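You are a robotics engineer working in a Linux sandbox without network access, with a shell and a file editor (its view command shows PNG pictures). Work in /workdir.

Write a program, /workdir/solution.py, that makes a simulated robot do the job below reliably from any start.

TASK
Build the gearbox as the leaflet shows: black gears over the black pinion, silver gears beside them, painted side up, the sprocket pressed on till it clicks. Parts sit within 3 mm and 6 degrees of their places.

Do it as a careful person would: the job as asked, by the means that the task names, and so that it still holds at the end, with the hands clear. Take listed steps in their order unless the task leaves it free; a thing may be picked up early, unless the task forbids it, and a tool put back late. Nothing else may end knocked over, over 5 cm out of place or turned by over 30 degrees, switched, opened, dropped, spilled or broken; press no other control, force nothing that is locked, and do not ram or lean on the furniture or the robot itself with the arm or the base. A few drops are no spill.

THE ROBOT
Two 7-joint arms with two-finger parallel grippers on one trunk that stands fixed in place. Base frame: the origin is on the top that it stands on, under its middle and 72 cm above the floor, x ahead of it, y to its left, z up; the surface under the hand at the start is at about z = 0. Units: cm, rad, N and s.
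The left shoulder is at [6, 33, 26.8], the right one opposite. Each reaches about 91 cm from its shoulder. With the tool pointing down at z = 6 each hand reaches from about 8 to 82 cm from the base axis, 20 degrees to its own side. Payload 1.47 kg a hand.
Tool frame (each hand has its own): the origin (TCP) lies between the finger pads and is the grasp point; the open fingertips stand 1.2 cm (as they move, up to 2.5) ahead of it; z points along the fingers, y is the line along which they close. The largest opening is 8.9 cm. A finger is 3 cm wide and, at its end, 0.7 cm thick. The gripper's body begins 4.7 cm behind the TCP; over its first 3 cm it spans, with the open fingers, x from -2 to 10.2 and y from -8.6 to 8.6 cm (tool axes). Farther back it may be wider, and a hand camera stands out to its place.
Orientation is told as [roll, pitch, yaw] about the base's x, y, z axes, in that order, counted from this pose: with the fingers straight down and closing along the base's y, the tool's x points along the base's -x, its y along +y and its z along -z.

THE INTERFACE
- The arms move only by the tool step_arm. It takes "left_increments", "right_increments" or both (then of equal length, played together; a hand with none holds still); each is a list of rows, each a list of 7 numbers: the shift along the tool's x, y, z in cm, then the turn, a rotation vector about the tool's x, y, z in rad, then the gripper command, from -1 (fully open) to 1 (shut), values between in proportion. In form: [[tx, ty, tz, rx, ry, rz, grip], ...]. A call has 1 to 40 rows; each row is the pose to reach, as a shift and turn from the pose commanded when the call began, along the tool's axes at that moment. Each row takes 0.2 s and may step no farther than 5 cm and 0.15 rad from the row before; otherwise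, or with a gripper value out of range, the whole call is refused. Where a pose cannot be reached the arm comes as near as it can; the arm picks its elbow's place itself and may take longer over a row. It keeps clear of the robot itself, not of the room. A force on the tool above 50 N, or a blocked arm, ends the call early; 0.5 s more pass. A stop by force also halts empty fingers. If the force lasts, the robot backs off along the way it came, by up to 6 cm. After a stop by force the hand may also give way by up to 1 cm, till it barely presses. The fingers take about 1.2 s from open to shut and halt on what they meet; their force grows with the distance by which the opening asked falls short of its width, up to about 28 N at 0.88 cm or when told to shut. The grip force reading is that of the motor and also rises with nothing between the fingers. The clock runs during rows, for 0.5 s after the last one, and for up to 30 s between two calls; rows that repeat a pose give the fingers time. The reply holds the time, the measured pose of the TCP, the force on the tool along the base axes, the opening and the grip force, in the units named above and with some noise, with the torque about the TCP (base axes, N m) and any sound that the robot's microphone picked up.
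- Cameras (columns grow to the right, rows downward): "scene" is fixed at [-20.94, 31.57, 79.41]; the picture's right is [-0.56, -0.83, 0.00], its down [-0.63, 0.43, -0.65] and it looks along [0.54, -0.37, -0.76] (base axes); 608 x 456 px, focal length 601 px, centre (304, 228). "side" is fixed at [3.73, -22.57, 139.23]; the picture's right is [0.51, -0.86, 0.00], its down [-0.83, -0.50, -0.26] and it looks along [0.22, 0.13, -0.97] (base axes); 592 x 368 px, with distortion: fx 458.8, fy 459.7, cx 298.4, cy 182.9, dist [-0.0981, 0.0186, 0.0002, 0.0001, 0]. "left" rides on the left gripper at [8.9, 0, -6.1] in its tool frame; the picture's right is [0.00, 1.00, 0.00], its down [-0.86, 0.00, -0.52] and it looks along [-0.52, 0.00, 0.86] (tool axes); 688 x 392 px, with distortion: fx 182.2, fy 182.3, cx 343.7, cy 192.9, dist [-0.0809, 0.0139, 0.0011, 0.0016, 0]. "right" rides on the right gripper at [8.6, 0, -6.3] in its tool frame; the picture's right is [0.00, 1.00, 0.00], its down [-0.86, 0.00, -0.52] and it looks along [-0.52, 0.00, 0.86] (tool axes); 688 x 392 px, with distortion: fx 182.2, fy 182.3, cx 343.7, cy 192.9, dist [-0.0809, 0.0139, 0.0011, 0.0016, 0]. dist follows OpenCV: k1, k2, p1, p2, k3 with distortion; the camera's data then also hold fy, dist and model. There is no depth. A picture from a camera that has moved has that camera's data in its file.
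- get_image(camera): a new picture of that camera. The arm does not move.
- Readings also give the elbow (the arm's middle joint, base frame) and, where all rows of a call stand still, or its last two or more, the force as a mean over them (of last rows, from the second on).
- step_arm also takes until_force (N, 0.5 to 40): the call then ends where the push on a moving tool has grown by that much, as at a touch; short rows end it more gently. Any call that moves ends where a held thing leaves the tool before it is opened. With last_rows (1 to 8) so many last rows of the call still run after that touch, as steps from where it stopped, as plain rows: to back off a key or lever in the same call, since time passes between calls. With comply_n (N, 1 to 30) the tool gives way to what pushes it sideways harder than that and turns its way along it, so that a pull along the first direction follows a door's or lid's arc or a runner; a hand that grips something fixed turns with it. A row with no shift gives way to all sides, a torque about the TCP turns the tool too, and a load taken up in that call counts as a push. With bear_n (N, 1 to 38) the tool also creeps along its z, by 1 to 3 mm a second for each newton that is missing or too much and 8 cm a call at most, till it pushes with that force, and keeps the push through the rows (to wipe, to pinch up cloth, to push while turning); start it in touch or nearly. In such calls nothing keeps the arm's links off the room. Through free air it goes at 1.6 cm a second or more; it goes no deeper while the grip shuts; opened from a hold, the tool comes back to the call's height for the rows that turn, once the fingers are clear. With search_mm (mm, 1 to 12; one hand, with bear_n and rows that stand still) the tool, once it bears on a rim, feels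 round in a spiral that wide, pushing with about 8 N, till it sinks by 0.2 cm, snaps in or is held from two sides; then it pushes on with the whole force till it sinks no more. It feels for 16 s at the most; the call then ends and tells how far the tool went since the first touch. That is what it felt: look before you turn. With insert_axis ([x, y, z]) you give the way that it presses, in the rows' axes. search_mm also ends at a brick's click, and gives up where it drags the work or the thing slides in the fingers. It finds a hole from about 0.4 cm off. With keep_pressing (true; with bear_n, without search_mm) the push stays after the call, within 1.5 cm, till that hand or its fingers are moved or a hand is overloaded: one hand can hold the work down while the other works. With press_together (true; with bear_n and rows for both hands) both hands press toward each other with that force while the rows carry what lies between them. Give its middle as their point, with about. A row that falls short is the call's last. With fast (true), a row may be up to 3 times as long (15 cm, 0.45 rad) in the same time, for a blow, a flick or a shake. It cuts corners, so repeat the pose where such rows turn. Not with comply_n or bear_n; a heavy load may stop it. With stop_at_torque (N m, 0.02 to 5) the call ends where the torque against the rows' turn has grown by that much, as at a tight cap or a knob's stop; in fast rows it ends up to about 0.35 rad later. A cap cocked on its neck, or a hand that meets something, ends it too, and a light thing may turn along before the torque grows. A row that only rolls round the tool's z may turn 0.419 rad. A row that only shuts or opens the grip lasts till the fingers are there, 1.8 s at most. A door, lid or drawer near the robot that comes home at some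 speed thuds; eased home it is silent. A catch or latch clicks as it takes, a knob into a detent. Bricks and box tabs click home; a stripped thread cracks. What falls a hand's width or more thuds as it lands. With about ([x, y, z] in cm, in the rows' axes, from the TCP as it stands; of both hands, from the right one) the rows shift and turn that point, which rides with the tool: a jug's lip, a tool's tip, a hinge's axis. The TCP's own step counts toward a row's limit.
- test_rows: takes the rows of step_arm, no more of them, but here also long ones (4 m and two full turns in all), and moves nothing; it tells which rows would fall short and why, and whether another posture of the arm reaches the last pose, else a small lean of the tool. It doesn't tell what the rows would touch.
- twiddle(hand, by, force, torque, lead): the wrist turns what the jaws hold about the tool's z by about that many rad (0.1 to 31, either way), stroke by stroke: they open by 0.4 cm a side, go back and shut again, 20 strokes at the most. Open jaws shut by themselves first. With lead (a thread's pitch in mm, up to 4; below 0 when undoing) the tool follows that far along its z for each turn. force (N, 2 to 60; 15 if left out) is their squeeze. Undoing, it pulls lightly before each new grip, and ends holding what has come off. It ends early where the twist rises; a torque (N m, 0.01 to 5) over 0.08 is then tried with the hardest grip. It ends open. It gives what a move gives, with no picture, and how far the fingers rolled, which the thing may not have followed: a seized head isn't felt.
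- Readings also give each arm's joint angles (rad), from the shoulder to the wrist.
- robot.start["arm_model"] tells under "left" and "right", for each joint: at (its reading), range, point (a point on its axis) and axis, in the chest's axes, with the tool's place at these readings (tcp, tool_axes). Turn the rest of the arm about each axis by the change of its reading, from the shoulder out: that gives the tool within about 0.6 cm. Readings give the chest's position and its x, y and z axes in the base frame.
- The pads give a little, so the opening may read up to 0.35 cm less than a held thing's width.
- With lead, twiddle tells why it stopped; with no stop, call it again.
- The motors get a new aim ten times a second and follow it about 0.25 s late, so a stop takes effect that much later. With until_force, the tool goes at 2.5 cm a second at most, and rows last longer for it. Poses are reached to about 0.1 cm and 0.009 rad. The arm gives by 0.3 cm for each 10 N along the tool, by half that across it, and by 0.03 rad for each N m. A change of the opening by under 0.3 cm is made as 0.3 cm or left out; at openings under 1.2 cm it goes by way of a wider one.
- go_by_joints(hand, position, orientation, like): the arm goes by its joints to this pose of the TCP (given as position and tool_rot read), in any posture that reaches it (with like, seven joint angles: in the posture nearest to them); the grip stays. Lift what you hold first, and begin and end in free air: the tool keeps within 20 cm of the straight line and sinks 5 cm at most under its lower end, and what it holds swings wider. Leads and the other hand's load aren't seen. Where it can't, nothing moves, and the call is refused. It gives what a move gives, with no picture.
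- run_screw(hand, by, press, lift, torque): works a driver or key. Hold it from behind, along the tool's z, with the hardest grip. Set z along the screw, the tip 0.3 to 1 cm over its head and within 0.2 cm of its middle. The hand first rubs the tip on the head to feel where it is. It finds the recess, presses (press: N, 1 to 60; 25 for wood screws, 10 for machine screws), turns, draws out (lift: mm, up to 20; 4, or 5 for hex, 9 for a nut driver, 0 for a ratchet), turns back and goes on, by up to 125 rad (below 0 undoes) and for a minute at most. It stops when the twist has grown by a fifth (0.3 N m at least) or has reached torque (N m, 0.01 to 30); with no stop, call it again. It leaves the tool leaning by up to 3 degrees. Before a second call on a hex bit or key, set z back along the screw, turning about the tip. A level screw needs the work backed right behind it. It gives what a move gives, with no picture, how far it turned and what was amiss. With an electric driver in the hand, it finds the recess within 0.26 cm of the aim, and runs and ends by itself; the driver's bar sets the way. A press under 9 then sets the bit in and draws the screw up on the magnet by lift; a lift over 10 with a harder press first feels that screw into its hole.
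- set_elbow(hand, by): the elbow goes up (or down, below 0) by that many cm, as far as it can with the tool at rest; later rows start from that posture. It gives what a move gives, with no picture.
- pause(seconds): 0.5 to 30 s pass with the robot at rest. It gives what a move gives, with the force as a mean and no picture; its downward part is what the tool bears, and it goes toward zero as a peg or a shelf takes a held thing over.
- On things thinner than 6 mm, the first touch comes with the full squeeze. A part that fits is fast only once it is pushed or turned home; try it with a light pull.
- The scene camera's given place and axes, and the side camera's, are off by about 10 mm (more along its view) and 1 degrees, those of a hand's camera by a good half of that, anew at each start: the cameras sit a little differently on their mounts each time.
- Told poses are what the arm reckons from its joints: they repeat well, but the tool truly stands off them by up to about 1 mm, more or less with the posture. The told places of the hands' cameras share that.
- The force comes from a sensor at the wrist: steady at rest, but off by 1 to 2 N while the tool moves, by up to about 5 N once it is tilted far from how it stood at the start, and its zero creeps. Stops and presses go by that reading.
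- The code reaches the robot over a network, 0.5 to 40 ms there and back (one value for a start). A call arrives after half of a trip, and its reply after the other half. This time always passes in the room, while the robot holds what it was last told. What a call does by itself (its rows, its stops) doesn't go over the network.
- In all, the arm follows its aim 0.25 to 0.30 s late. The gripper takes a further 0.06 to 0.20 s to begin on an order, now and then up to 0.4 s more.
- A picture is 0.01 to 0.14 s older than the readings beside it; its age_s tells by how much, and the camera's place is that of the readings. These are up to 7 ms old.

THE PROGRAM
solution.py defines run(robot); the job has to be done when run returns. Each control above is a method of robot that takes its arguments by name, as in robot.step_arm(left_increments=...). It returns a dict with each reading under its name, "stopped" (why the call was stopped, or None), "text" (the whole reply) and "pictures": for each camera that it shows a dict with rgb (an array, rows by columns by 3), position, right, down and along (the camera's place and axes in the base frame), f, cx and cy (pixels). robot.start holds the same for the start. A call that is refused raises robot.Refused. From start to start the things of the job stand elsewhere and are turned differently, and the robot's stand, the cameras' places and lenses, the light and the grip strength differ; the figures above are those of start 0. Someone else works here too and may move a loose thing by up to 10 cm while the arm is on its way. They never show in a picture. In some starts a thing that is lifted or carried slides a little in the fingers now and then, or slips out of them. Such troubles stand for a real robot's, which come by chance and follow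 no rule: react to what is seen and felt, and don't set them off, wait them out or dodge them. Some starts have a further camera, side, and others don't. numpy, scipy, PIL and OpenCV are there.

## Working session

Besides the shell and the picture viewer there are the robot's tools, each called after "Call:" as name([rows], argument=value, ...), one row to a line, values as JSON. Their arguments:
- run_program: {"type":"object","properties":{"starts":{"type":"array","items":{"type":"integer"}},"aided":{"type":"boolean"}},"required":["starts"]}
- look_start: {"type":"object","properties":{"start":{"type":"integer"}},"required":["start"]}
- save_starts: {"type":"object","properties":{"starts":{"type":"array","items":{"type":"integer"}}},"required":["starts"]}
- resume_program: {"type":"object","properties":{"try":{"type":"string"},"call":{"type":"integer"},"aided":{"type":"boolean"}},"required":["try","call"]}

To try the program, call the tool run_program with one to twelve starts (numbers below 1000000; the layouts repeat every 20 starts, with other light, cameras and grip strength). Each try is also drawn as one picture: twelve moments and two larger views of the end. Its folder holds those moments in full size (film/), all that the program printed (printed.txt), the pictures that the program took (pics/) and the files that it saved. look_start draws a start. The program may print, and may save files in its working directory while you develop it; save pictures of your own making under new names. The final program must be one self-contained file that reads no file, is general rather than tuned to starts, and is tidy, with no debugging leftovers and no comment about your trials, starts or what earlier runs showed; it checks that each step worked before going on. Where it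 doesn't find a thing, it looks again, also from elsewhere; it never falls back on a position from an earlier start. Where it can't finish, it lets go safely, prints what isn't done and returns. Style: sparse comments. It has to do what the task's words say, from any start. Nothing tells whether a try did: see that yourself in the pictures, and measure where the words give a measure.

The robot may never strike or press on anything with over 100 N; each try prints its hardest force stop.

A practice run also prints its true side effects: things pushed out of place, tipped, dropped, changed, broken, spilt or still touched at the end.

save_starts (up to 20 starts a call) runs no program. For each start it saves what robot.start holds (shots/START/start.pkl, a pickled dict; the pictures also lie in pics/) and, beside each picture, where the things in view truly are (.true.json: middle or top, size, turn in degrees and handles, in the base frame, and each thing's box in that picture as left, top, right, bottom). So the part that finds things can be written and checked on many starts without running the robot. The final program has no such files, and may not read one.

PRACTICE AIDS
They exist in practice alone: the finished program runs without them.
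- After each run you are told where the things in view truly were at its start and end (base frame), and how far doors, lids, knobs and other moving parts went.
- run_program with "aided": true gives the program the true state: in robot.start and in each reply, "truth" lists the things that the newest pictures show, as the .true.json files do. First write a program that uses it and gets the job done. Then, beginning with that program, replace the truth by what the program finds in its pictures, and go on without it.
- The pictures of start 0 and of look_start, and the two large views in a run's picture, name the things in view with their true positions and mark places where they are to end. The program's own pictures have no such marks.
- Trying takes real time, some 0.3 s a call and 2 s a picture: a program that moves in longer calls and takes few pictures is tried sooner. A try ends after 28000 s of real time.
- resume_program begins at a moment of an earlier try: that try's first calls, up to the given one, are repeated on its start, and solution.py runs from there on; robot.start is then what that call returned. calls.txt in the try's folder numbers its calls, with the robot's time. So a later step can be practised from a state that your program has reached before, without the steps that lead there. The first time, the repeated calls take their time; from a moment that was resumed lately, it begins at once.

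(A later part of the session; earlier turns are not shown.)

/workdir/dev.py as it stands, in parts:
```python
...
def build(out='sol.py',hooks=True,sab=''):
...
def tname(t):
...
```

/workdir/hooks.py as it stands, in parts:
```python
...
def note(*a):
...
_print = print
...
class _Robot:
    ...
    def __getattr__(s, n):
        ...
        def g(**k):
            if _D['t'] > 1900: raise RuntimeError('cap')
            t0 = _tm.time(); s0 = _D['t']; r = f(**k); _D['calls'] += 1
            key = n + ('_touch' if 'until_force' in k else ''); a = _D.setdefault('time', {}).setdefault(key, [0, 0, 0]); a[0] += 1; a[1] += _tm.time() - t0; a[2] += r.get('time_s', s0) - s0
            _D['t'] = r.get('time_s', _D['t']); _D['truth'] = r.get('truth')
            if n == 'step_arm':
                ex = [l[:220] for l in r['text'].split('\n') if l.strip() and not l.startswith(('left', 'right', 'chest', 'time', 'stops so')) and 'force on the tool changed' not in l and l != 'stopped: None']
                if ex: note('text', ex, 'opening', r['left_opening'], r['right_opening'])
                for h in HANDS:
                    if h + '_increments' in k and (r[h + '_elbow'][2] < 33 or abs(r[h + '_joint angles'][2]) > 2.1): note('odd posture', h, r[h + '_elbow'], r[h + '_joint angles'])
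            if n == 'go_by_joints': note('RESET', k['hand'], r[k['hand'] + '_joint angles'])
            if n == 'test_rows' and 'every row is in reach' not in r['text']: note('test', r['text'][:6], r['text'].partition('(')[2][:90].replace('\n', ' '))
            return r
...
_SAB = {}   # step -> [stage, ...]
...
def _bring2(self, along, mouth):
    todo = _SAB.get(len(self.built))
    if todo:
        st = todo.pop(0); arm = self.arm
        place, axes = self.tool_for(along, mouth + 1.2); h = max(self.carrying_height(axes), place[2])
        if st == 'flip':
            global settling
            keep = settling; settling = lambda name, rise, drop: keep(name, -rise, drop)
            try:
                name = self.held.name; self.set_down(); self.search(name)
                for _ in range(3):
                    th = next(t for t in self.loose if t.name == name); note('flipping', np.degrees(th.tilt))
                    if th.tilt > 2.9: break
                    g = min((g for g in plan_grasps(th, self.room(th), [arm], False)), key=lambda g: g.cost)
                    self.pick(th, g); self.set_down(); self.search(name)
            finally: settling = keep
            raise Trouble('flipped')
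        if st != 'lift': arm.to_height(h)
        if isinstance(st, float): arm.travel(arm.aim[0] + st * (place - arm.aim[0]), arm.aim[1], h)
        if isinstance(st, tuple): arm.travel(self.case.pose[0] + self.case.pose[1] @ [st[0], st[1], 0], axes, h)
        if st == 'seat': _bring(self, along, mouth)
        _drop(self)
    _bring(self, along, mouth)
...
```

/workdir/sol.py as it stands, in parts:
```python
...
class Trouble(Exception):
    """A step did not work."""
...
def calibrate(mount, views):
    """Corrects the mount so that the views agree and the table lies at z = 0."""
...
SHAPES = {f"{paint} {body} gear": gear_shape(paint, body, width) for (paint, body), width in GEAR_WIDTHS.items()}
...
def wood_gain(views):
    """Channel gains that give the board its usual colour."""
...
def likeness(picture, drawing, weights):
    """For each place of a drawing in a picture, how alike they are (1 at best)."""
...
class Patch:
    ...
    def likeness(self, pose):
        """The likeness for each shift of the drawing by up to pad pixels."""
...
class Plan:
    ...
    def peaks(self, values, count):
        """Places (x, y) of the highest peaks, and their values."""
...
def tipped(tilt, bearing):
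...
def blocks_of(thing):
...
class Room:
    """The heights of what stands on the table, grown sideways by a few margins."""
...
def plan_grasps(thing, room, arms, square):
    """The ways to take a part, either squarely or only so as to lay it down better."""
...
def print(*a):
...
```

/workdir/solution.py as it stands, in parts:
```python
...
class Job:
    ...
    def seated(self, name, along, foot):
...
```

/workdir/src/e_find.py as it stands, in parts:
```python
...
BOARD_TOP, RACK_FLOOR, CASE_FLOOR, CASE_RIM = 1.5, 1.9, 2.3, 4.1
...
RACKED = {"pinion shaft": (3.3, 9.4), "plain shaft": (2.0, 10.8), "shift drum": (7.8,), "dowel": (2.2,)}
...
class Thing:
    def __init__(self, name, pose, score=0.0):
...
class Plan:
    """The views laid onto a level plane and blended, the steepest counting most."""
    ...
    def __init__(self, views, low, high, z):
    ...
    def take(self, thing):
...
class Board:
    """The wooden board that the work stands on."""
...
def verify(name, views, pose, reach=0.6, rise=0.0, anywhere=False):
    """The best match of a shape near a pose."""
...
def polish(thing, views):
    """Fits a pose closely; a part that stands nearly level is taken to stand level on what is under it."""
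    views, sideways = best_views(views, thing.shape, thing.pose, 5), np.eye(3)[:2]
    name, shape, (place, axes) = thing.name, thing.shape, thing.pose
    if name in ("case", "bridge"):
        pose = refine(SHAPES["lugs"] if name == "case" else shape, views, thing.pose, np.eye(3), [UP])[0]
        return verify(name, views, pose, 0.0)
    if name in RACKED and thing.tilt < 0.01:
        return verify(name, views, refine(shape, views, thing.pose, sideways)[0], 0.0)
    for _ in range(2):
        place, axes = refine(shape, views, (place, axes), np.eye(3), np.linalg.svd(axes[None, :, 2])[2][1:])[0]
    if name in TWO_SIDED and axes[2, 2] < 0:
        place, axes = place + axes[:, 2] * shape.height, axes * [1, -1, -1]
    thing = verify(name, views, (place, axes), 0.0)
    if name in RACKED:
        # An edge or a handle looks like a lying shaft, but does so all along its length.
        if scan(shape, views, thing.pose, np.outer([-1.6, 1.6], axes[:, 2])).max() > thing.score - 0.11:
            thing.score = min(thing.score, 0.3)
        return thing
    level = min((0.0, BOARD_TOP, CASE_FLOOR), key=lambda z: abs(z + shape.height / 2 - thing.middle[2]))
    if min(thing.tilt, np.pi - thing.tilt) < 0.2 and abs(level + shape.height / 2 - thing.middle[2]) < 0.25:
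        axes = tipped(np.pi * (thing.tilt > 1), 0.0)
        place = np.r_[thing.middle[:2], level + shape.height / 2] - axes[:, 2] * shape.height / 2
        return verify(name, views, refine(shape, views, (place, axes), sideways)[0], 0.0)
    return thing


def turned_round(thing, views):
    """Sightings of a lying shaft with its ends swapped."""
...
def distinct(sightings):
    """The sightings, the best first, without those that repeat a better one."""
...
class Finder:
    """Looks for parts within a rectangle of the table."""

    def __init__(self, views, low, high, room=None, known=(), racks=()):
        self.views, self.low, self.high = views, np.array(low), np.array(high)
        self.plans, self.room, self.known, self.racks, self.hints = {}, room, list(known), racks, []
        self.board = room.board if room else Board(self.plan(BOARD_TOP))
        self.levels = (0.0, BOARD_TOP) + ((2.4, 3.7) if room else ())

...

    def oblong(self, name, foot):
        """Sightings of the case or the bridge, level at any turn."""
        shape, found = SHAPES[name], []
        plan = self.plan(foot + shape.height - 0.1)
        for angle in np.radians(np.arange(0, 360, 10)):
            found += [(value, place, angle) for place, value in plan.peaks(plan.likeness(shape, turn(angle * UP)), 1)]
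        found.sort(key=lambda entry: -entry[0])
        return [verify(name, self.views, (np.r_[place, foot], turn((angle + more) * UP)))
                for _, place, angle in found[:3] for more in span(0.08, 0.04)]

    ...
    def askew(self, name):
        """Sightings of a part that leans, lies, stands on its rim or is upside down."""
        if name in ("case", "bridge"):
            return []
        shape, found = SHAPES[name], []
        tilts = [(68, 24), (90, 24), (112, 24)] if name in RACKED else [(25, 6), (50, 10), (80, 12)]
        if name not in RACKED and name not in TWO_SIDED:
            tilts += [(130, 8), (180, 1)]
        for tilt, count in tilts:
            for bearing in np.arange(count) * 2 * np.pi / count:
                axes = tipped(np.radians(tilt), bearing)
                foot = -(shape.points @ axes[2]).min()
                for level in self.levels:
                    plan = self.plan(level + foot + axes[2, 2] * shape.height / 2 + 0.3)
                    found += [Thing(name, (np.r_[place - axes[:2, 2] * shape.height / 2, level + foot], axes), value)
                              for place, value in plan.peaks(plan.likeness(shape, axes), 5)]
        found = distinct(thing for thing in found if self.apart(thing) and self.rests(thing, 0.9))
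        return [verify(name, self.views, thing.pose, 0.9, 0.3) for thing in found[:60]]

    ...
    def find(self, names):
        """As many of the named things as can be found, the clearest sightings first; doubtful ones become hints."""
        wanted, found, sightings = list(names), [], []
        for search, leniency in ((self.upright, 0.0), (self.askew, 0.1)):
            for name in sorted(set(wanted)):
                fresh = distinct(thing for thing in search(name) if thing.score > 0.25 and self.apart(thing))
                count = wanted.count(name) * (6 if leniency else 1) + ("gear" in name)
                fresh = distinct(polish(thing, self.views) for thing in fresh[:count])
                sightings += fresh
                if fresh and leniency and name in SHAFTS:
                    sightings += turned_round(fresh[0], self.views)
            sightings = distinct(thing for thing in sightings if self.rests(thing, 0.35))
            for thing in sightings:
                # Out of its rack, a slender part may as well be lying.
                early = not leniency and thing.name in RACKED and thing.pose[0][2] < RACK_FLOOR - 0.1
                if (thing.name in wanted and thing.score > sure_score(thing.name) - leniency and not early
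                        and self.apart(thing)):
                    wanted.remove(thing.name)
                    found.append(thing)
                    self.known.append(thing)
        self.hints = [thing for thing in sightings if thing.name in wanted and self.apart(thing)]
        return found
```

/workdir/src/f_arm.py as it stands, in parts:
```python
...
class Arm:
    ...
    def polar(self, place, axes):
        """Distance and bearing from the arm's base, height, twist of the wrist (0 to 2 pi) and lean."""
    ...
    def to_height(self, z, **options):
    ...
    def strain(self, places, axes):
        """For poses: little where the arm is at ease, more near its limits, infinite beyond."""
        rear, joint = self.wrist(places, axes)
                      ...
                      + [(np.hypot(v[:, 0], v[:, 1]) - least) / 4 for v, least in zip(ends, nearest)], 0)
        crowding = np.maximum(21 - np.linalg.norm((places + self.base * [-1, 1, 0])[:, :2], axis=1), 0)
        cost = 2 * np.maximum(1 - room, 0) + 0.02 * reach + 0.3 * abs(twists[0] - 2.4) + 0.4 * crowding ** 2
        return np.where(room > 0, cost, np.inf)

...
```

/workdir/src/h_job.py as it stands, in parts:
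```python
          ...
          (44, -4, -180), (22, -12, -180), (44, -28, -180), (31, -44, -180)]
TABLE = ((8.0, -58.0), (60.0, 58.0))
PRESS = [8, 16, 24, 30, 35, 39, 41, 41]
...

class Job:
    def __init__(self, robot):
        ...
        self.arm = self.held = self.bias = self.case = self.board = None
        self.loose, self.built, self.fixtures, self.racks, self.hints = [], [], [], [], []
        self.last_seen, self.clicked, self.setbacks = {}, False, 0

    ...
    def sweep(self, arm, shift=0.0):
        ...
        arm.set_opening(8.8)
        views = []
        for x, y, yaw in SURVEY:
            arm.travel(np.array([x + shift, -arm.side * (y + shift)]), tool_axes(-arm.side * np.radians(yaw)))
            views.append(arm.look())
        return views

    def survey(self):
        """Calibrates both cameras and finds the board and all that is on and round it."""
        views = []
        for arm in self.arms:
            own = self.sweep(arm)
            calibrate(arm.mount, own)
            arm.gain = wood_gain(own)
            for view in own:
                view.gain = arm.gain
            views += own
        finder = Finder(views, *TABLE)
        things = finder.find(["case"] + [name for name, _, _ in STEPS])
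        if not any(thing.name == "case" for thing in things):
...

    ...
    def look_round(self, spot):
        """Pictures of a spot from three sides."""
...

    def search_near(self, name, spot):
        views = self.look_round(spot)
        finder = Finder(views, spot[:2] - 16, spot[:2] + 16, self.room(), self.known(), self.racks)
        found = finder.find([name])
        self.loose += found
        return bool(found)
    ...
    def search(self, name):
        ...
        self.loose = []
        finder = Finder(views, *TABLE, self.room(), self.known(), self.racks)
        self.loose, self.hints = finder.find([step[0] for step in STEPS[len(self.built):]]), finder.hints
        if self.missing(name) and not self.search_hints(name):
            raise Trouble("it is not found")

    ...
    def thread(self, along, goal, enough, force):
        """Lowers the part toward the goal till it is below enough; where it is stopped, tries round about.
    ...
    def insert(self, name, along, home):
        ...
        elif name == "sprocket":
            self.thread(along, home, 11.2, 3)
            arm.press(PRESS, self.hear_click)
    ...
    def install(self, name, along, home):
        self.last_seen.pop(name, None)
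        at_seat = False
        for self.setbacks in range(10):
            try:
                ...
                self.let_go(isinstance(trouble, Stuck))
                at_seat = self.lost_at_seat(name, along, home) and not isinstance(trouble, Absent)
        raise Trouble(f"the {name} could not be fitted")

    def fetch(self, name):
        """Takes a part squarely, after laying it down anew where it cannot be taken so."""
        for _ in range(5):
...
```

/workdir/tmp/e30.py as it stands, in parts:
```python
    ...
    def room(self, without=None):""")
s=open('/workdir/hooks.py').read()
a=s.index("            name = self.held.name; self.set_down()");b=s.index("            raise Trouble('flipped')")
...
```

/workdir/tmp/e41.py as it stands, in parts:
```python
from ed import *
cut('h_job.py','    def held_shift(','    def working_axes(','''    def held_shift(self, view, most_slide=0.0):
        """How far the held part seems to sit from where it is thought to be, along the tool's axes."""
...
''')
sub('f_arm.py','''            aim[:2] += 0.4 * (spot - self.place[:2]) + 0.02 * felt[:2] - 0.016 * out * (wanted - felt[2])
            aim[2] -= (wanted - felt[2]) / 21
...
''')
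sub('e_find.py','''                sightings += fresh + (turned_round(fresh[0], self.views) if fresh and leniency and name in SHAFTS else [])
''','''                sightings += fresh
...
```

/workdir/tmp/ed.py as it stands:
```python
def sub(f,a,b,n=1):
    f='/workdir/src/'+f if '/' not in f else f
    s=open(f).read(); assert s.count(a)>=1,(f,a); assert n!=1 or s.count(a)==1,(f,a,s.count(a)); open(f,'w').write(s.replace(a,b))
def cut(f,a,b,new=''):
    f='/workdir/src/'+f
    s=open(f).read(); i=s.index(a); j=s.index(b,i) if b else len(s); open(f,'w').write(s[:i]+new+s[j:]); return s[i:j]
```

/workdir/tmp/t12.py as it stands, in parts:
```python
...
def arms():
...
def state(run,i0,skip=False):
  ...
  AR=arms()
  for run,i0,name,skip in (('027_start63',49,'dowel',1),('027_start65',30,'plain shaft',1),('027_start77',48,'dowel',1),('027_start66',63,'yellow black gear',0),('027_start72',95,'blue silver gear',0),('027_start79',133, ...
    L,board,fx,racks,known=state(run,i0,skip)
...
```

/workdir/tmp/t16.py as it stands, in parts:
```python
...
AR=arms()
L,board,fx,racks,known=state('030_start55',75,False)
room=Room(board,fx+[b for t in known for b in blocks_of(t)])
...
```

```bash
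cd /workdir && cut -c1-330 runs/031_start56/x.txt
```

```text
A [0.05 0.03] [0.09 0.11] 10.72 [ 0.9 -2.5  3.5]
A [-0.02  0.14] [-0.04  0.11] 10.74 [0.2 0.2 3.1]
A [-0.1  -0.02] [-0.05 -0.02] 10.75 [0.2 0.  4. ]
A [-0.01 -0.04] [ 0.08 -0.05] 10.75 [-0.4  0.6  4.1]
A [0.26 0.07] [0.18 0.11] 11.64 [-0.5 -0.4  0.4]
A [-0.1   0.14] [-0.04  0.21] 10.73 [ 0.3 -1.1  3.8]
A [-0.16 -0.09] [-0.12 -0.03] 10.73 [2.6 1.1 2.2]
A [ 0.13 -0.23] [ 0.06 -0.11] 10.74 [-1.2  1.9  3.6]
A [0.31 0.18] [0.25 0.18] 11.68 [-0.6 -0.5  1.3]
A [-0.08  0.26] [-0.07  0.27] 11.58 [ 0.4 -0.9  0.9]
A [-0.28 -0.16] [-0.26 -0.12] 11.75 [-0.3 -0.2  1.8]
A [ 0.1  -0.28] [ 0.17 -0.29] 11.73 [ 0.1 -0.6  1.5]
[('plain shaft', [28.5, -2.0, 7.9], 0)] 2.57
C [0.02 0.04] [0.08 0.06] 10.71 [0.1 0.2 1.8]
C [-0.05  0.09] [0.   0.08] 10.7 [0.2 0.  1.9]
C [-0.12 -0.05] [-0.12 -0.04] 11.59 [0.2 0.2 0.2]
      [-0.12 -0.04] [-0.14 -0.02] 11.27 [0.9 0.5 0.4]
      [-0.08 -0.02] [-0.08  0.  ] 10.89 [0.6 0.3 0.2]
C [ 0.08 -0.09] [ 0.06 -0.04] 11.51 [-0.4  0.5  0.6]
      [ 0.06 -0.04] [ 0.06 -0.05] 11.23 [-0.1  0.9  0.2]
      [ 0.06 -0.  ] [ 0.03 -0.06] 10.92 [-0.1  0.8  0.2]
C [0.21 0.09] [0.19 0.13] 11.56 [-0.9 -0.2  1.1]
      [0.19 0.13] [0.19 0.16] 11.54 [-1.9 -1.3  5.3]
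      [0.11 0.08] [0.08 0.01] 11.18 [-0.5  0.3  0.1]
C [-0.09  0.21] [-0.09  0.17] 11.62 [0.  0.1 0.3]
      [-0.09  0.17] [-0.04  0.15] 11.31 [ 0.6 -0.6 -0.1]
      [-0.07  0.15] [-0.02  0.14] 10.98 [ 0.4 -0.5  0.3]
C [-0.16 -0.09] [-0.13 -0.05] 11.51 [0.5 0.7 0.6]
      [-0.13 -0.05] [-0.09 -0.07] 11.32 [1.9 2.6 1. ]
      [-0.05  0.05] [-0.09 -0.04] 10.97 [0.5 0.5 0.2]
C [ 0.12 -0.22] [ 0.08 -0.2 ] 11.68 [-0.2  0.4  0.9]
      [ 0.08 -0.2 ] [ 0.12 -0.18] 11.61 [-1.   1.7  3.7]
      [ 0.04 -0.13] [ 0.02 -0.14] 11.3 [0.  2.1 0.6]
      [ 0.04 -0.05] [ 0.04 -0.08] 10.92 [-0.2  0.8  0. ]
C [0.33 0.09] [0.33 0.19] 11.71 [0.  0.  1.6]
      [0.33 0.19] [0.35 0.22] 11.71 [-0.8 -0.9  5.4]
      [0.3  0.15] [0.33 0.19] 11.71 [-0.4  0.   6.3]
      [0.28 0.15] [0.33 0.19] 11.71 [-0.4  0.1  6.3]
      [0.27 0.16] [0.34 0.18] 11.71 [-0.4 -0.3  8.2]
      [0.25 0.15] [0.33 0.17] 11.72 [-0.1  0.6  5.8]
C [-0.17  0.23] [-0.14  0.3 ] 11.7 [-0.7 -0.4  1.3]
      [-0.14  0.3 ] [-0.15  0.31] 11.7 [ 0.1 -1.2  4.8]
      [-0.14  0.25] [-0.15  0.29] 11.7 [-0.8  0.   6.2]
      [-0.17  0.25] [-0.13  0.32] 11.68 [-1.  -1.   8.2]
      [-0.21  0.21] [-0.15  0.3 ] 11.68 [-0.5  0.   6. ]
      [-0.23  0.21] [-0.15  0.3 ] 11.68 [-0.6  0.   6. ]
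C [-0.27 -0.19] [-0.26 -0.16] 11.7 [-0.6 -0.6  1.4]
      [-0.26 -0.16] [-0.23 -0.11] 11.7 [-1.1 -1.3  5.1]
      [-0.3  -0.21] [-0.24 -0.13] 11.7 [-0.7 -1.   6.4]
      [-0.33 -0.25] [-0.24 -0.13] 11.7 [-0.7 -1.   6.4]
      [-0.36 -0.29] [-0.27 -0.15] 11.7 [ 0.2 -0.9  7.3]
      [-0.35 -0.33] [-0.27 -0.15] 11.7 [ 0.2 -0.9  7.3]
C [ 0.17 -0.25] [ 0.18 -0.25] 11.72 [-0.3 -0.5  1.3]
      [ 0.18 -0.25] [ 0.21 -0.2 ] 11.72 [-1.2 -1.5  5.3]
      [ 0.13 -0.31] [ 0.18 -0.24] 11.72 [-0.7 -0.7  6.6]
      [ 0.1  -0.34] [ 0.18 -0.26] 11.72 [-0.4  0.   6.3]
      [ 0.09 -0.34] [ 0.18 -0.25] 11.72 [-0.8 -0.7  8.3]
      [ 0.06 -0.37] [ 0.13 -0.27] 11.72 [0.9 0.8 5.8]
[('plain shaft', [28.5, -2.0, 7.9], 0)] 2.57
B [0.12 0.01] [ 0.1  -0.13] 10.68 [-0.2  0.8  1.3] 1108.7 stopped in row 3 (right hand): it sank and bears again, or is held from two sides; the commanded pose is now the measured one the right tool went since the first touch: [-0.01, -0.25, 0.02] | stopped in row 3 (right hand): it sank and bears again, or is held from two side
B [-0.1   0.13] [0.18 0.01] 10.67 [-1.4  0.6  2.2] 1120.0 stopped in row 3 (right hand): it sank and bears again, or is held from two sides; the commanded pose is now the measured one the right tool went since the first touch: [0.16, -0.14, 0.01] | stopped in row 3 (right hand): it sank and bears again, or is held from two sides
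B [-0.06 -0.08] [-0.17  0.03] 10.66 [ 3.7 -0.9  7.3] 1140.8 None the right tool went since the first touch: [-0.17, -0.03, 0.01]
B [-0.05 -0.08] [-0.12  0.16] 10.67 [ 2.6 -1.8  8.6] 1161.7 None the right tool went since the first touch: [-0.13, 0.16, 0.01]
B [0.1  0.14] [0.08 0.13] 10.65 [-0.3 -0.5  1.6] 1167.8 stopped in row 3 (right hand): it sank and bears again, or is held from two sides; the commanded pose is now the measured one the right tool went since the first touch: [-0.02, -0.04, -0.82] | stopped in row 3 (right hand): it sank and bears again, or is held from two sides
B [-0.1   0.18] [0.06 0.13] 10.66 [ 0.1 -0.6  1.8] 1173.8 stopped in row 3 (right hand): it sank and bears again, or is held from two sides; the commanded pose is now the measured one the right tool went since the first touch: [0.0, -0.08, -0.82] | stopped in row 3 (right hand): it sank and bears again, or is held from two sides
B [-0.23 -0.08] [-0.05  0.21] 10.66 [  1.4 -10.1  10.6] 1194.8 None the right tool went since the first touch: [0.05, 0.19, 0.0]
B [ 0.06 -0.03] [-0.01  0.03] 10.66 [ 0.3 -0.5  9.9] 1215.9 None the right tool went since the first touch: [-0.07, -0.03, 0.0]
B [0.17 0.06] [0.11 0.07] 10.66 [-0.3 -0.3  1.8] 1222.0 stopped in row 3 (right hand): it sank and bears again, or is held from two sides; the commanded pose is now the measured one the right tool went since the first touch: [-0.07, -0.06, -0.84] | stopped in row 3 (right hand): it sank and bears again, or is held from two sides
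B [-0.21  0.27] [0.   0.07] 10.65 [-0.1 -0.3  2. ] 1229.8 stopped in row 3 (right hand): it sank and bears again, or is held from two sides; the commanded pose is now the measured one the right tool went since the first touch: [0.11, -0.28, -1.05] | stopped in row 3 (right hand): it sank and bears again, or is held from two side
B [-0.26 -0.13] [-0.03  0.1 ] 10.63 [ 0.5 -0.3  2.2] 1237.2 stopped in row 3 (right hand): it sank and bears again, or is held from two sides; the commanded pose is now the measured one the right tool went since the first touch: [0.18, 0.17, -1.04] | stopped in row 3 (right hand): it sank and bears again, or is held from two sid
B [ 0.18 -0.3 ] [-0.04  0.05] 10.66 [0.7 0.2 2. ] 1247.0 stopped in row 3 (right hand): it sank and bears again, or is held from two sides; the commanded pose is now the measured one the right tool went since the first touch: [-0.27, 0.31, -1.04] | stopped in row 3 (right hand): it sank and bears again, or is held from two sides
[('plain shaft', [28.5, -2.0, 7.9], 0)] 2.57
```

```bash
cd /workdir && cat > tmp/e42.py <<'EOF'
from ed import *
sub('h_job.py','self.thread(along, home, 11.2, 3)','self.thread(along, home, 11.2, 8)')
sub('f_arm.py','0.4 * crowding ** 2','0.6 * crowding ** 2')
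cut('e_find.py','    def __init__(self, views, low, high, room=None','    def oblong(','''    def __init__(self, views, low, high, room=None, known=(), racks=(), earlier=()):
        self.views, self.earlier, self.low, self.high = views, earlier, np.array(low), np.array(high)
        self.plans, self.room, self.known, self.racks, self.hints = {}, room, list(known), racks, []
        self.board = room.board if room else Board(self.plan(BOARD_TOP))
        self.levels = (0.0, BOARD_TOP) + ((2.4, 3.7) if room else ())

    def plan(self, z, changes=False):
        """The plan at a height; with changes, less what the earlier views showed."""
        key = round(z * 2) / 2, changes
        if key not in self.plans:
            plan = self.plans[key] = Plan(self.views, self.low, self.high, key[0])
            if changes:
                plan.picture -= Plan(self.earlier, self.low, self.high, key[0]).picture * plan.seen[..., None]
        for thing in self.known:
            self.plans[key].take(thing)
        return self.plans[key]

    def weigh(self, thing):
        """Much looks like a fallen shaft or dowel, but only the real one was not there before."""
        if self.earlier and thing.name in RACKED and thing.tilt > 0.01:
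            thing.score *= 1.25 - max(verify(thing.name, self.earlier, thing.pose, 0.3).score, 0)
        return thing

''')
sub('e_find.py','self.plan(level + foot + axes[2, 2] * shape.height / 2 + 0.3)','self.plan(level + foot + axes[2, 2] * shape.height / 2 + 0.3, name in RACKED)')
sub('e_find.py','return [verify(name, self.views, thing.pose, 0.9, 0.3) for thing in found[:60]]','return [self.weigh(verify(name, self.views, thing.pose, 0.9, 0.3)) for thing in found[:60]]')
sub('e_find.py','distinct(polish(thing, self.views) for thing in fresh[:count])','distinct(self.weigh(polish(thing, self.views)) for thing in fresh[:count])')
sub('e_find.py','sightings += turned_round(fresh[0], self.views)','sightings += map(self.weigh, turned_round(fresh[0], self.views))')
sub('e_find.py','thing.score = min(thing.score, 0.3)','thing.score = min(thing.score, 0.25)')
sub('h_job.py','''        views = self.look_round(spot)
        finder = Finder(views, spot[:2] - 16, spot[:2] + 16, self.room(), self.known(), self.racks)
        found = finder.find([name])
''','''        found = self.finder(self.look_round(spot), spot[:2] - 16, spot[:2] + 16).find([name])
''')
sub('h_job.py','finder = Finder(views, *TABLE, self.room(), self.known(), self.racks)','finder = self.finder(views, *TABLE)')
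sub('h_job.py','''    def search_near(''','''    def finder(self, views, low, high):
        return Finder(views, low, high, self.room(), self.known(), self.racks, self.first_views)

    def search_near(''')
sub('h_job.py','''        self.loose, self.built, self.fixtures, self.racks, self.hints = [], [], [], [], []
''','''        self.loose, self.built, self.fixtures, self.racks, self.hints, self.first_views = [], [], [], [], [], []
''')
sub('h_job.py','''        views = []
        for arm in self.arms:
            own = self.sweep(arm)
            calibrate(arm.mount, own)
            arm.gain = wood_gain(own)
            for view in own:
                view.gain = arm.gain
            views += own
        finder = Finder(views, *TABLE)
''','''        for arm in self.arms:
            views = self.sweep(arm)
            calibrate(arm.mount, views)
            arm.gain = wood_gain(views)
            for view in views:
                view.gain = arm.gain
            self.first_views += views
        finder = Finder(self.first_views, *TABLE)
''')
EOF
PYTHONPATH=tmp:$PYTHONPATH ./py tmp/e42.py && cat > tmp/t17.py <<'EOF'
from t12 import *
AR=arms()
for run,i0,n,name,skip in (('030_start55',75,3,'dowel',0),('030_start55',78,22,'dowel',0),('027_start63',49,3,'dowel',1),('027_start65',30,3,'plain shaft',1),('027_start77',48,3,'dowel',1)):
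    L,board,fx,racks,known=state(run,i0,skip)
    room=Room(board,fx+[b for t in known for b in blocks_of(t)])
    V=[x['view'] for x in L[i0:i0+n]]; spot=L[i0]['seen'][name]
    t=time.time(); F=Finder(V,*((spot[:2]-16,spot[:2]+16) if n==3 else TABLE),room,known,racks,[x['view'] for x in L[:22]]); f=F.find([name])
    T=[(t_['centre'],t_.get('tilt')) for t_ in L[i0]['truth'] if tname(t_)==name]
    print(run,name,len(V),round(time.time()-t),'s truth',T)
    for th in f+F.hints[:3]:
        g=sorted([g for sq in (True,False) for g in plan_grasps(th,room,AR,sq)],key=lambda g:g.cost)
        print('   ','found' if th in f else 'hint',th.middle,round(np.degrees(th.tilt)),round(th.score,2),g and (g[0].arm.hand,round(g[0].cost,1),g[0].place,g[0].arm.polar(g[0].place,g[0].axes)[3:]))
EOF
PYTHONPATH=tmp:$PYTHONPATH timeout 570 ./py tmp/t17.py
```

```text
030_start55 dowel 3 9 s truth [([12.2, -27.2, 0.4], 90), ([24.0, -32.0, 3.0], 0)]
    found [ 12.21 -26.99   0.64] 79 0.73 []
030_start55 dowel 22 33 s truth [([12.2, -27.2, 0.4], 90), ([24.0, -32.0, 3.0], 0)]
    hint [52.45 -3.35  1.94] 83 0.31 ('left', np.float64(30.3), array([52.42, -1.59,  4.43]), array([ 2.23, -0.  ,  0.79, -0.  ]))
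    hint [24.82 -0.74  2.6 ] 0 0.29 []
    hint [52.45 -2.62  1.87] 76 0.29 ('right', np.float64(27.5), array([52.39, -1.41,  4.51]), array([ 2.12, -0.  , -0.56, -0.  ]))
027_start63 dowel 3 10 s truth [([28.5, 6.1, 11.0], 2), ([25.3, -19.9, 3.1], 90)]
    found [ 25.28 -19.78   3.11] 81 1.05 ('left', np.float64(31.9), array([ 25.29, -19.28,   5.3 ]), array([2.78, 0.  , 0.  , 0.  ]))
027_start65 plain shaft 3 17 s truth [([36.8, -5.7, 4.0], 112)]
    found [36.8  -5.65  4.1 ] 112 0.79 ('right', np.float64(32.8), array([38.67, -5.52,  5.02]), array([3.77, 0.  , 0.  , 0.  ]))
027_start77 dowel 3 9 s truth [([26.0, 0.7, 2.7], 90), ([24.0, -22.0, 3.0], 0)]
    hint [ 34.84 -10.99   2.22] 88 0.56 []
    hint [ 34.88 -11.     2.19] 90 0.56 []
    hint [ 33.77 -11.25   2.84] 85 0.5 []
```

```bash
cd /workdir && cat > tmp/t18.py <<'EOF'
from t12 import *
L,board,fx,racks,known=state('030_start55',78,0)
room=Room(board,fx+[b for t in known for b in blocks_of(t)])
V=[x['view'] for x in L[78:100]]
F=Finder(V,*TABLE,room,known,racks,[x['view'] for x in L[:22]])
pl=F.plan(0.7,True); sh=SHAPES['dowel']
al=np.max([pl.likeness(sh,tipped(np.pi/2,b)) for b in np.arange(12)*np.pi/12],0)
print([(p.round(1).tolist(),round(float(v),2)) for p,v in pl.peaks(al,25)])
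r,c=int((12.2-8)*5),int((-27.1+58)*5); print(al[r-3:r+4,c-3:c+4].max())
a=np.uint8(np.clip(pl.colours,0,255))[:,:,::-1]; d=np.uint8(np.clip(128+4*pl.picture,0,255)); e=cv2.cvtColor(np.uint8(np.clip(al*400,0,255)),cv2.COLOR_GRAY2BGR)
cv2.imwrite('tmp/o.png',cv2.resize(np.vstack([a,d,e]),None,fx=2,fy=2))
EOF
PYTHONPATH=tmp:$PYTHONPATH timeout 570 ./py tmp/t18.py
```

```text
[([52.8, -3.4], 0.76), ([48.0, 44.6], 0.67), ([37.6, 32.8], 0.63), ([46.4, 33.0], 0.61), ([48.6, 33.0], 0.61), ([13.6, -2.2], 0.6), ([51.2, 33.0], 0.6), ([48.2, 48.4], 0.6), ([38.0, 46.0], 0.59), ([14.4, 14.2], 0.59), ([38.0, 40.2], 0.59), ([31.0, -56.6], 0.58), ([38.0, 41.8], 0.58), ([37.8, 38.8], 0.58), ([54.8, 33.0], 0.57), ([29.4, 6.8], 0.57), ([39.2, 48.4], 0.56), ([12.2, -27.0], 0.56), ([57.8, 33.0], 0.56), ([46.4, 49.8], 0.55), ([48.4, 30.6], 0.55), ([13.4, -0.8], 0.55), ([57.8, -52.6], 0.53), ([23.8, 9.0], 0.53), ([53.8, 52.4], 0.53)]
0.56242937
```

View /workdir/tmp/o.png

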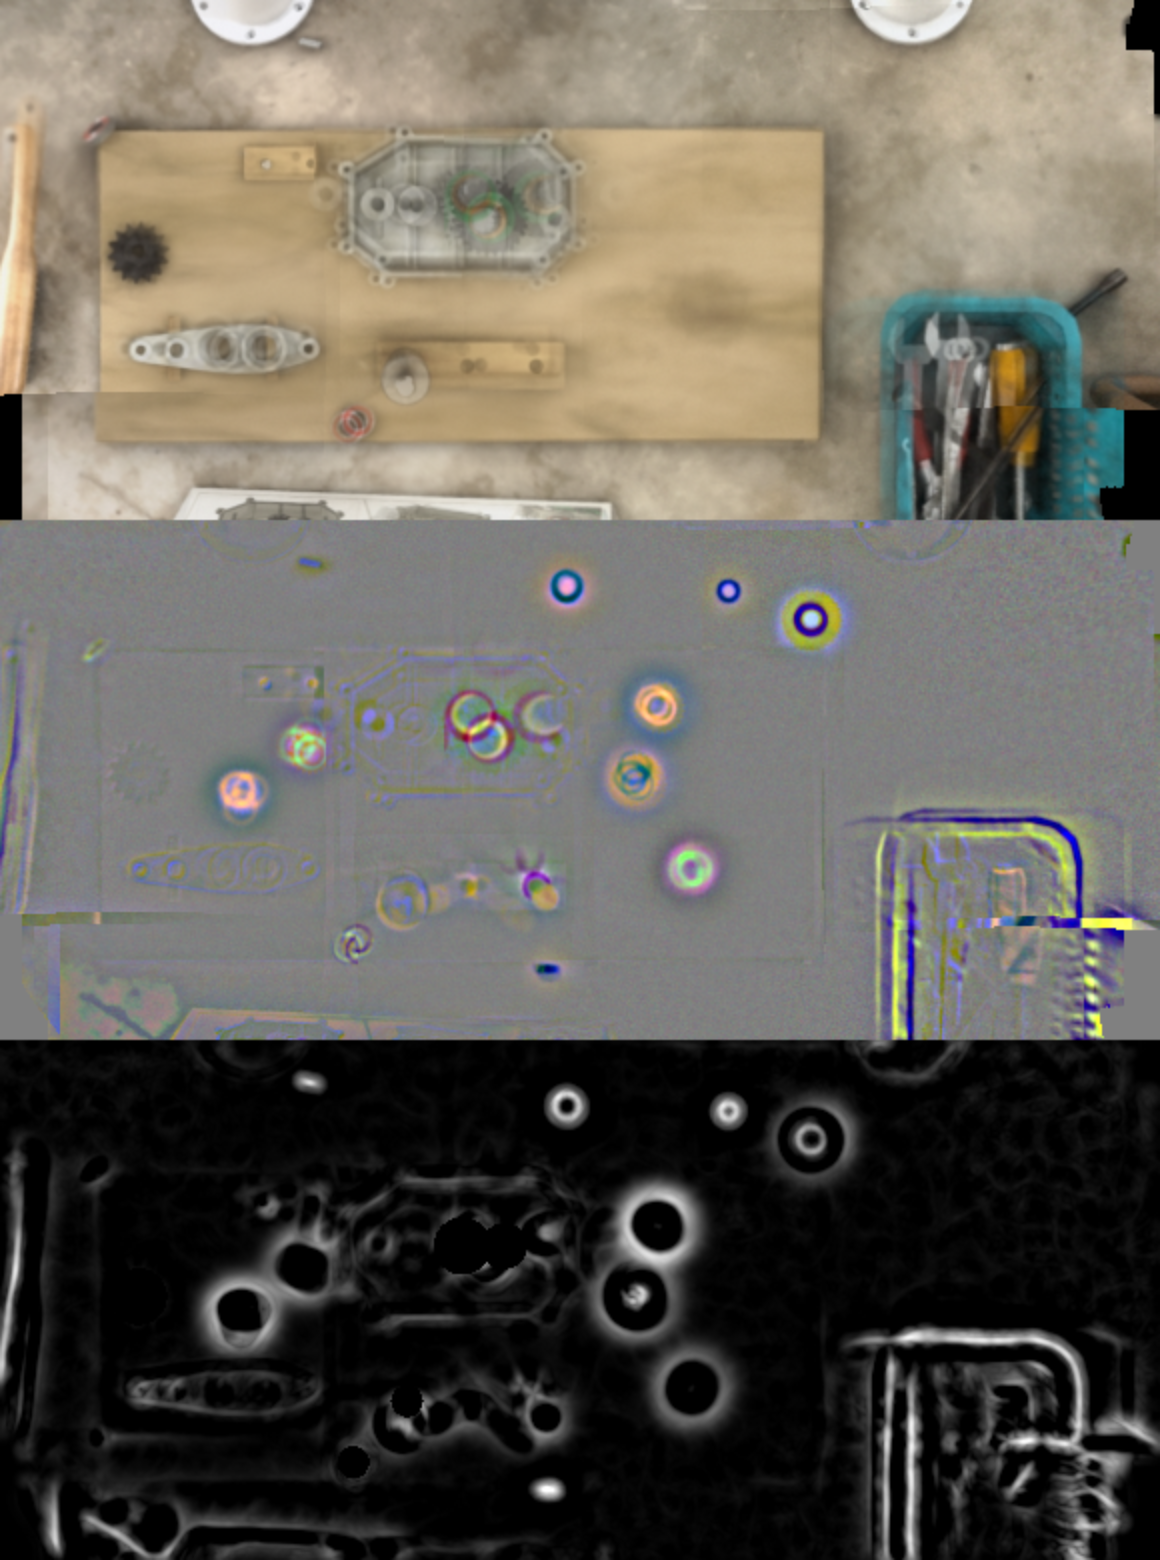

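```bash
cd /workdir && cat > tmp/t19.py <<'EOF'
from t12 import *
for run,i0,n,name,skip,P in (('030_start55',78,22,'dowel',0,(12.2,-27.1,.4)),('030_start55',106,22,'dowel',0,(12.2,-27.1,.4)),('030_start55',75,3,'dowel',0,(12.2,-27.1,.4)),('027_start63',49,3,'dowel',1,(25.3,-19.9,3.1)),('027_start65',30,3,'plain shaft',1,(36.8,-5.7,4.0)),('027_start77',48,3,'dowel',1,(26,0.7,2.7))):
    L,board,fx,racks,known=state(run,i0,skip)
    while n==22 and L[i0]['by']!='sweep': i0+=1
    V=[x['view'] for x in L[i0:i0+n]];O=[x['view'] for x in L[:22]]; spot=L[i0]['seen'][name]
    lo,hi=map(np.array,(spot[:2]-16,spot[:2]+16) if n==3 else TABLE)
    a,b,d=(Plan(v,lo,hi,round(2*P[2]+.6)/2) for v in (V,O,V)); d.picture-=b.picture*d.seen[...,None]
    for t in known: a.take(t)
    sh=SHAPES[name]; As=[tipped(np.radians(112 if 'shaft' in name else 90),x) for x in np.arange(24)*np.pi/12]
    N,B,D=(np.array([p.likeness(sh,A) for A in As]) for p in (a,b,d))
    out=[]
    for lab,M in (('now',N),('diff',D),('min',np.minimum(N,D)),('n-b',N-np.maximum(B,0)),('n-b3',N-ndimage.maximum_filter(np.maximum(B,0),(1,3,3))),('n-b7',N-ndimage.maximum_filter(np.maximum(B,0),(1,7,7))),('n-b11',N-ndimage.maximum_filter(np.maximum(B,0),(1,11,11)))):
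        pk=a.peaks(M.max(0),200); r=next(((i,round(float(v),2)) for i,(p,v) in enumerate(pk) if np.linalg.norm(p-P[:2])<1),None)
        out.append((lab,r))
    print(run,n,out)
EOF
PYTHONPATH=tmp:$PYTHONPATH timeout 570 ./py tmp/t19.py
```

```text
030_start55 22 [('now', (45, 0.5)), ('diff', (17, 0.56)), ('min', (8, 0.5)), ('n-b', (4, 0.5)), ('n-b3', (2, 0.5)), ('n-b7', (0, 0.49)), ('n-b11', (0, 0.47))]
030_start55 22 [('now', (48, 0.51)), ('diff', (14, 0.57)), ('min', (10, 0.51)), ('n-b', (14, 0.51)), ('n-b3', (8, 0.51)), ('n-b7', (0, 0.5)), ('n-b11', (0, 0.48))]
030_start55 3 [('now', (1, 0.51)), ('diff', (0, 0.58)), ('min', (0, 0.51)), ('n-b', (0, 0.51)), ('n-b3', (0, 0.51)), ('n-b7', (0, 0.49)), ('n-b11', (0, 0.47))]
027_start63 3 [('now', (0, 0.85)), ('diff', (0, 0.81)), ('min', (0, 0.81)), ('n-b', (0, 0.85)), ('n-b3', (0, 0.85)), ('n-b7', (0, 0.81)), ('n-b11', (0, 0.68))]
027_start65 3 [('now', (0, 0.56)), ('diff', (0, 0.51)), ('min', (0, 0.51)), ('n-b', (0, 0.52)), ('n-b3', (0, 0.51)), ('n-b7', (0, 0.51)), ('n-b11', (0, 0.51))]
027_start77 3 [('now', (23, 0.3)), ('diff', (6, 0.39)), ('min', (6, 0.3)), ('n-b', (4, 0.3)), ('n-b3', (2, 0.3)), ('n-b7', (1, 0.27)), ('n-b11', (2, 0.19))]
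```

```bash
cd /workdir && cat > tmp/e43.py <<'EOF'
from ed import *
cut('e_find.py','    def plan(self, z, changes=False):','    def weigh(','''    def plan(self, z, earlier=False):
        key = round(z * 2) / 2, earlier
        if key not in self.plans:
            self.plans[key] = Plan(self.earlier if earlier else self.views, self.low, self.high, key[0])
        for thing in self.known:
            self.plans[key].take(thing)
        return self.plans[key]

''')
sub('e_find.py','''                    plan = self.plan(level + foot + axes[2, 2] * shape.height / 2 + 0.3, name in RACKED)
                    found += [Thing(name, (np.r_[place - axes[:2, 2] * shape.height / 2, level + foot], axes), value)
                              for place, value in plan.peaks(plan.likeness(shape, axes), 5)]
''','''                    z = level + foot + axes[2, 2] * shape.height / 2 + 0.3
                    alike = self.plan(z).likeness(shape, axes)
                    if self.earlier and name in RACKED:
                        alike -= ndimage.maximum_filter(self.plan(z, True).likeness(shape, axes), 7).clip(0)
                    found += [Thing(name, (np.r_[place - axes[:2, 2] * shape.height / 2, level + foot], axes), value)
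                              for place, value in self.plan(z).peaks(alike, 5)]
''')
sub('f_arm.py','''        crowding = np.maximum(21 - np.linalg.norm((places + self.base * [-1, 1, 0])[:, :2], axis=1), 0)
''','''        rear_gap, tip_gap = (np.linalg.norm((p + self.base * [-1, 1, 0])[:, :2], axis=1) for p in (rear, places))
        crowding = np.maximum(21 - rear_gap, np.clip(21 - tip_gap, 0, 6.5))
''')
sub('h_job.py','TABLE = ((8.0, -58.0), (60.0, 58.0))','TABLE = ((2.0, -58.0), (60.0, 58.0))')
sub('h_job.py','''class Job:''','''class Lost(Trouble):
    """A part is nowhere to be seen."""


class Job:''')
sub('h_job.py','raise Trouble("it is not found")','raise Lost("it is not found")')
sub('h_job.py','''        at_seat = False
''','''        at_seat, searches = False, 0
''')
sub('h_job.py','''not isinstance(trouble, Absent)
''','''not isinstance(trouble, Absent)
                searches += isinstance(trouble, Lost)
                if searches == 4:
                    break
''')
# practice harness: drop at a given height over the pick place
sub('/workdir/hooks.py','''        if st != 'lift': arm.to_height(h)
''','''        if isinstance(st, int): arm.to_height(arm.aim[0][2] + st)
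        elif st != 'lift': arm.to_height(h)
''')
EOF
PYTHONPATH=tmp:$PYTHONPATH ./py tmp/e43.py && PYTHONPATH=tmp:$PYTHONPATH timeout 570 ./py tmp/t17.py
```

```text
030_start55 dowel 3 15 s truth [([12.2, -27.2, 0.4], 90), ([24.0, -32.0, 3.0], 0)]
    found [ 12.2  -26.98   0.61] 79 0.73 ('left', np.float64(46.6), array([ 12.76, -25.01,   2.82]), array([ 2.75, -0.  ,  0.91,  0.  ]))
030_start55 dowel 22 84 s truth [([12.2, -27.2, 0.4], 90), ([24.0, -32.0, 3.0], 0)]
    found [ 12.25 -26.96   0.63] 86 0.8 ('left', np.float64(48.8), array([ 12.61, -24.72,   2.7 ]), array([2.87, 0.  , 1.01, 0.  ]))
027_start63 dowel 3 17 s truth [([28.5, 6.1, 11.0], 2), ([25.3, -19.9, 3.1], 90)]
    found [ 25.28 -19.78   3.11] 81 1.05 ('left', np.float64(31.9), array([ 25.29, -19.28,   5.3 ]), array([2.78, 0.  , 0.  , 0.  ]))
027_start65 plain shaft 3 24 s truth [([36.8, -5.7, 4.0], 112)]
    found [36.93 -5.65  4.  ] 113 0.79 ('right', np.float64(33.3), array([38.54, -5.53,  4.88]), array([3.77, 0.  , 0.  , 0.  ]))
027_start77 dowel 3 17 s truth [([26.0, 0.7, 2.7], 90), ([24.0, -22.0, 3.0], 0)]
    hint [ 34.9  -11.05   2.12] 87 0.57 []
    hint [ 34.84 -10.99   2.22] 88 0.56 []
    hint [ 33.63 -10.65   2.6 ] 0 0.46 []
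```

```bash
cd /workdir && cat tmp/t3.py | head -40
```

```text
from dev import *
import sys
class FakeArm(Arm):
    def __init__(s,h): s.hand=h;s.side=1 if h=='left' else -1;s.base=np.array([6,33.*s.side,0])
arms=[FakeArm(h) for h in HANDS]
def survey(V):
    F=Finder(V,*TABLE);th=F.find(['case']+[s[0] for s in STEPS]);return F.board,th,F.hints
if __name__=='__main__':
  for n in map(int,sys.argv[1:]):
    V=[e['view'] for e in views(f'023_start{n-100}')[:22]] if n>100 else loadg(n)
    t0=time.time();b,things,hints=survey(V)
    pickle.dump((b.__dict__,[(t.name,t.pose,t.score) for t in things]),open(f'tmp/found{n}.pkl','wb'))
    T=truth(n%100);bad=[]
    for t in things:
        d=min([np.linalg.norm(t.middle-np.array(x['centre'])) for x in T if tname(x)==t.name] or [0])
        if d>0.4 and t.name not in('case','bridge'): bad.append((t.name,t.middle.round(1).tolist(),round(d,1)))
    print(n,len(things),round(time.time()-t0),'bad',bad,'odd',[(t.name,t.middle.round(1).tolist(),round(np.degrees(t.tilt)),round(float(t.score),2)) for t in things if t.tilt>0.01],'hints',[(t.name,t.middle.round(1).tolist(),round(float(t.score),2)) for t in hints[:3]],flush=True)
```

```bash
cd /workdir && cat > tmp/mk2.py <<'EOF'
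from dev import *
def make(drops):
    build('solution.py',sab=f'''
_rng=np.random.default_rng()
_SAB.update({{k:[int(h) for h in _rng.integers(0,10,n)] for k,n in {drops}.items()}})
_keep=set(_SAB); _done=set(); _inst=Job.install
def _install(self,name,along,home):
    i=len(self.built)
    if i in _keep:
        try: _inst(self,name,along,home); _done.add(i); return
        except Trouble as t: _print('FAILED',t); note('FAILED',t)
    self.built.append((name,along,home))
Job.install=_install
Job.known=lambda self:[self.case]+self.loose+[self.seated(*s) for i,s in enumerate(self.built) if i in _done]
''')
if __name__=='__main__': make({0:1,1:1,11:1,12:1,13:1})
EOF
sed -i "s/if _D\['t'\] > 1900/if _D['t'] > 2200/" hooks.py
PYTHONPATH=tmp:$PYTHONPATH ./py tmp/mk2.py && ./py -m py_compile solution.py && (PYTHONPATH=tmp:$PYTHONPATH nohup ./py tmp/t3.py 20 21 22 23 25 26 28 29 30 32 33 34 35 36 37 38 39 > tmp/t3.out 2>&1 &)
```

```text
(no output)
```

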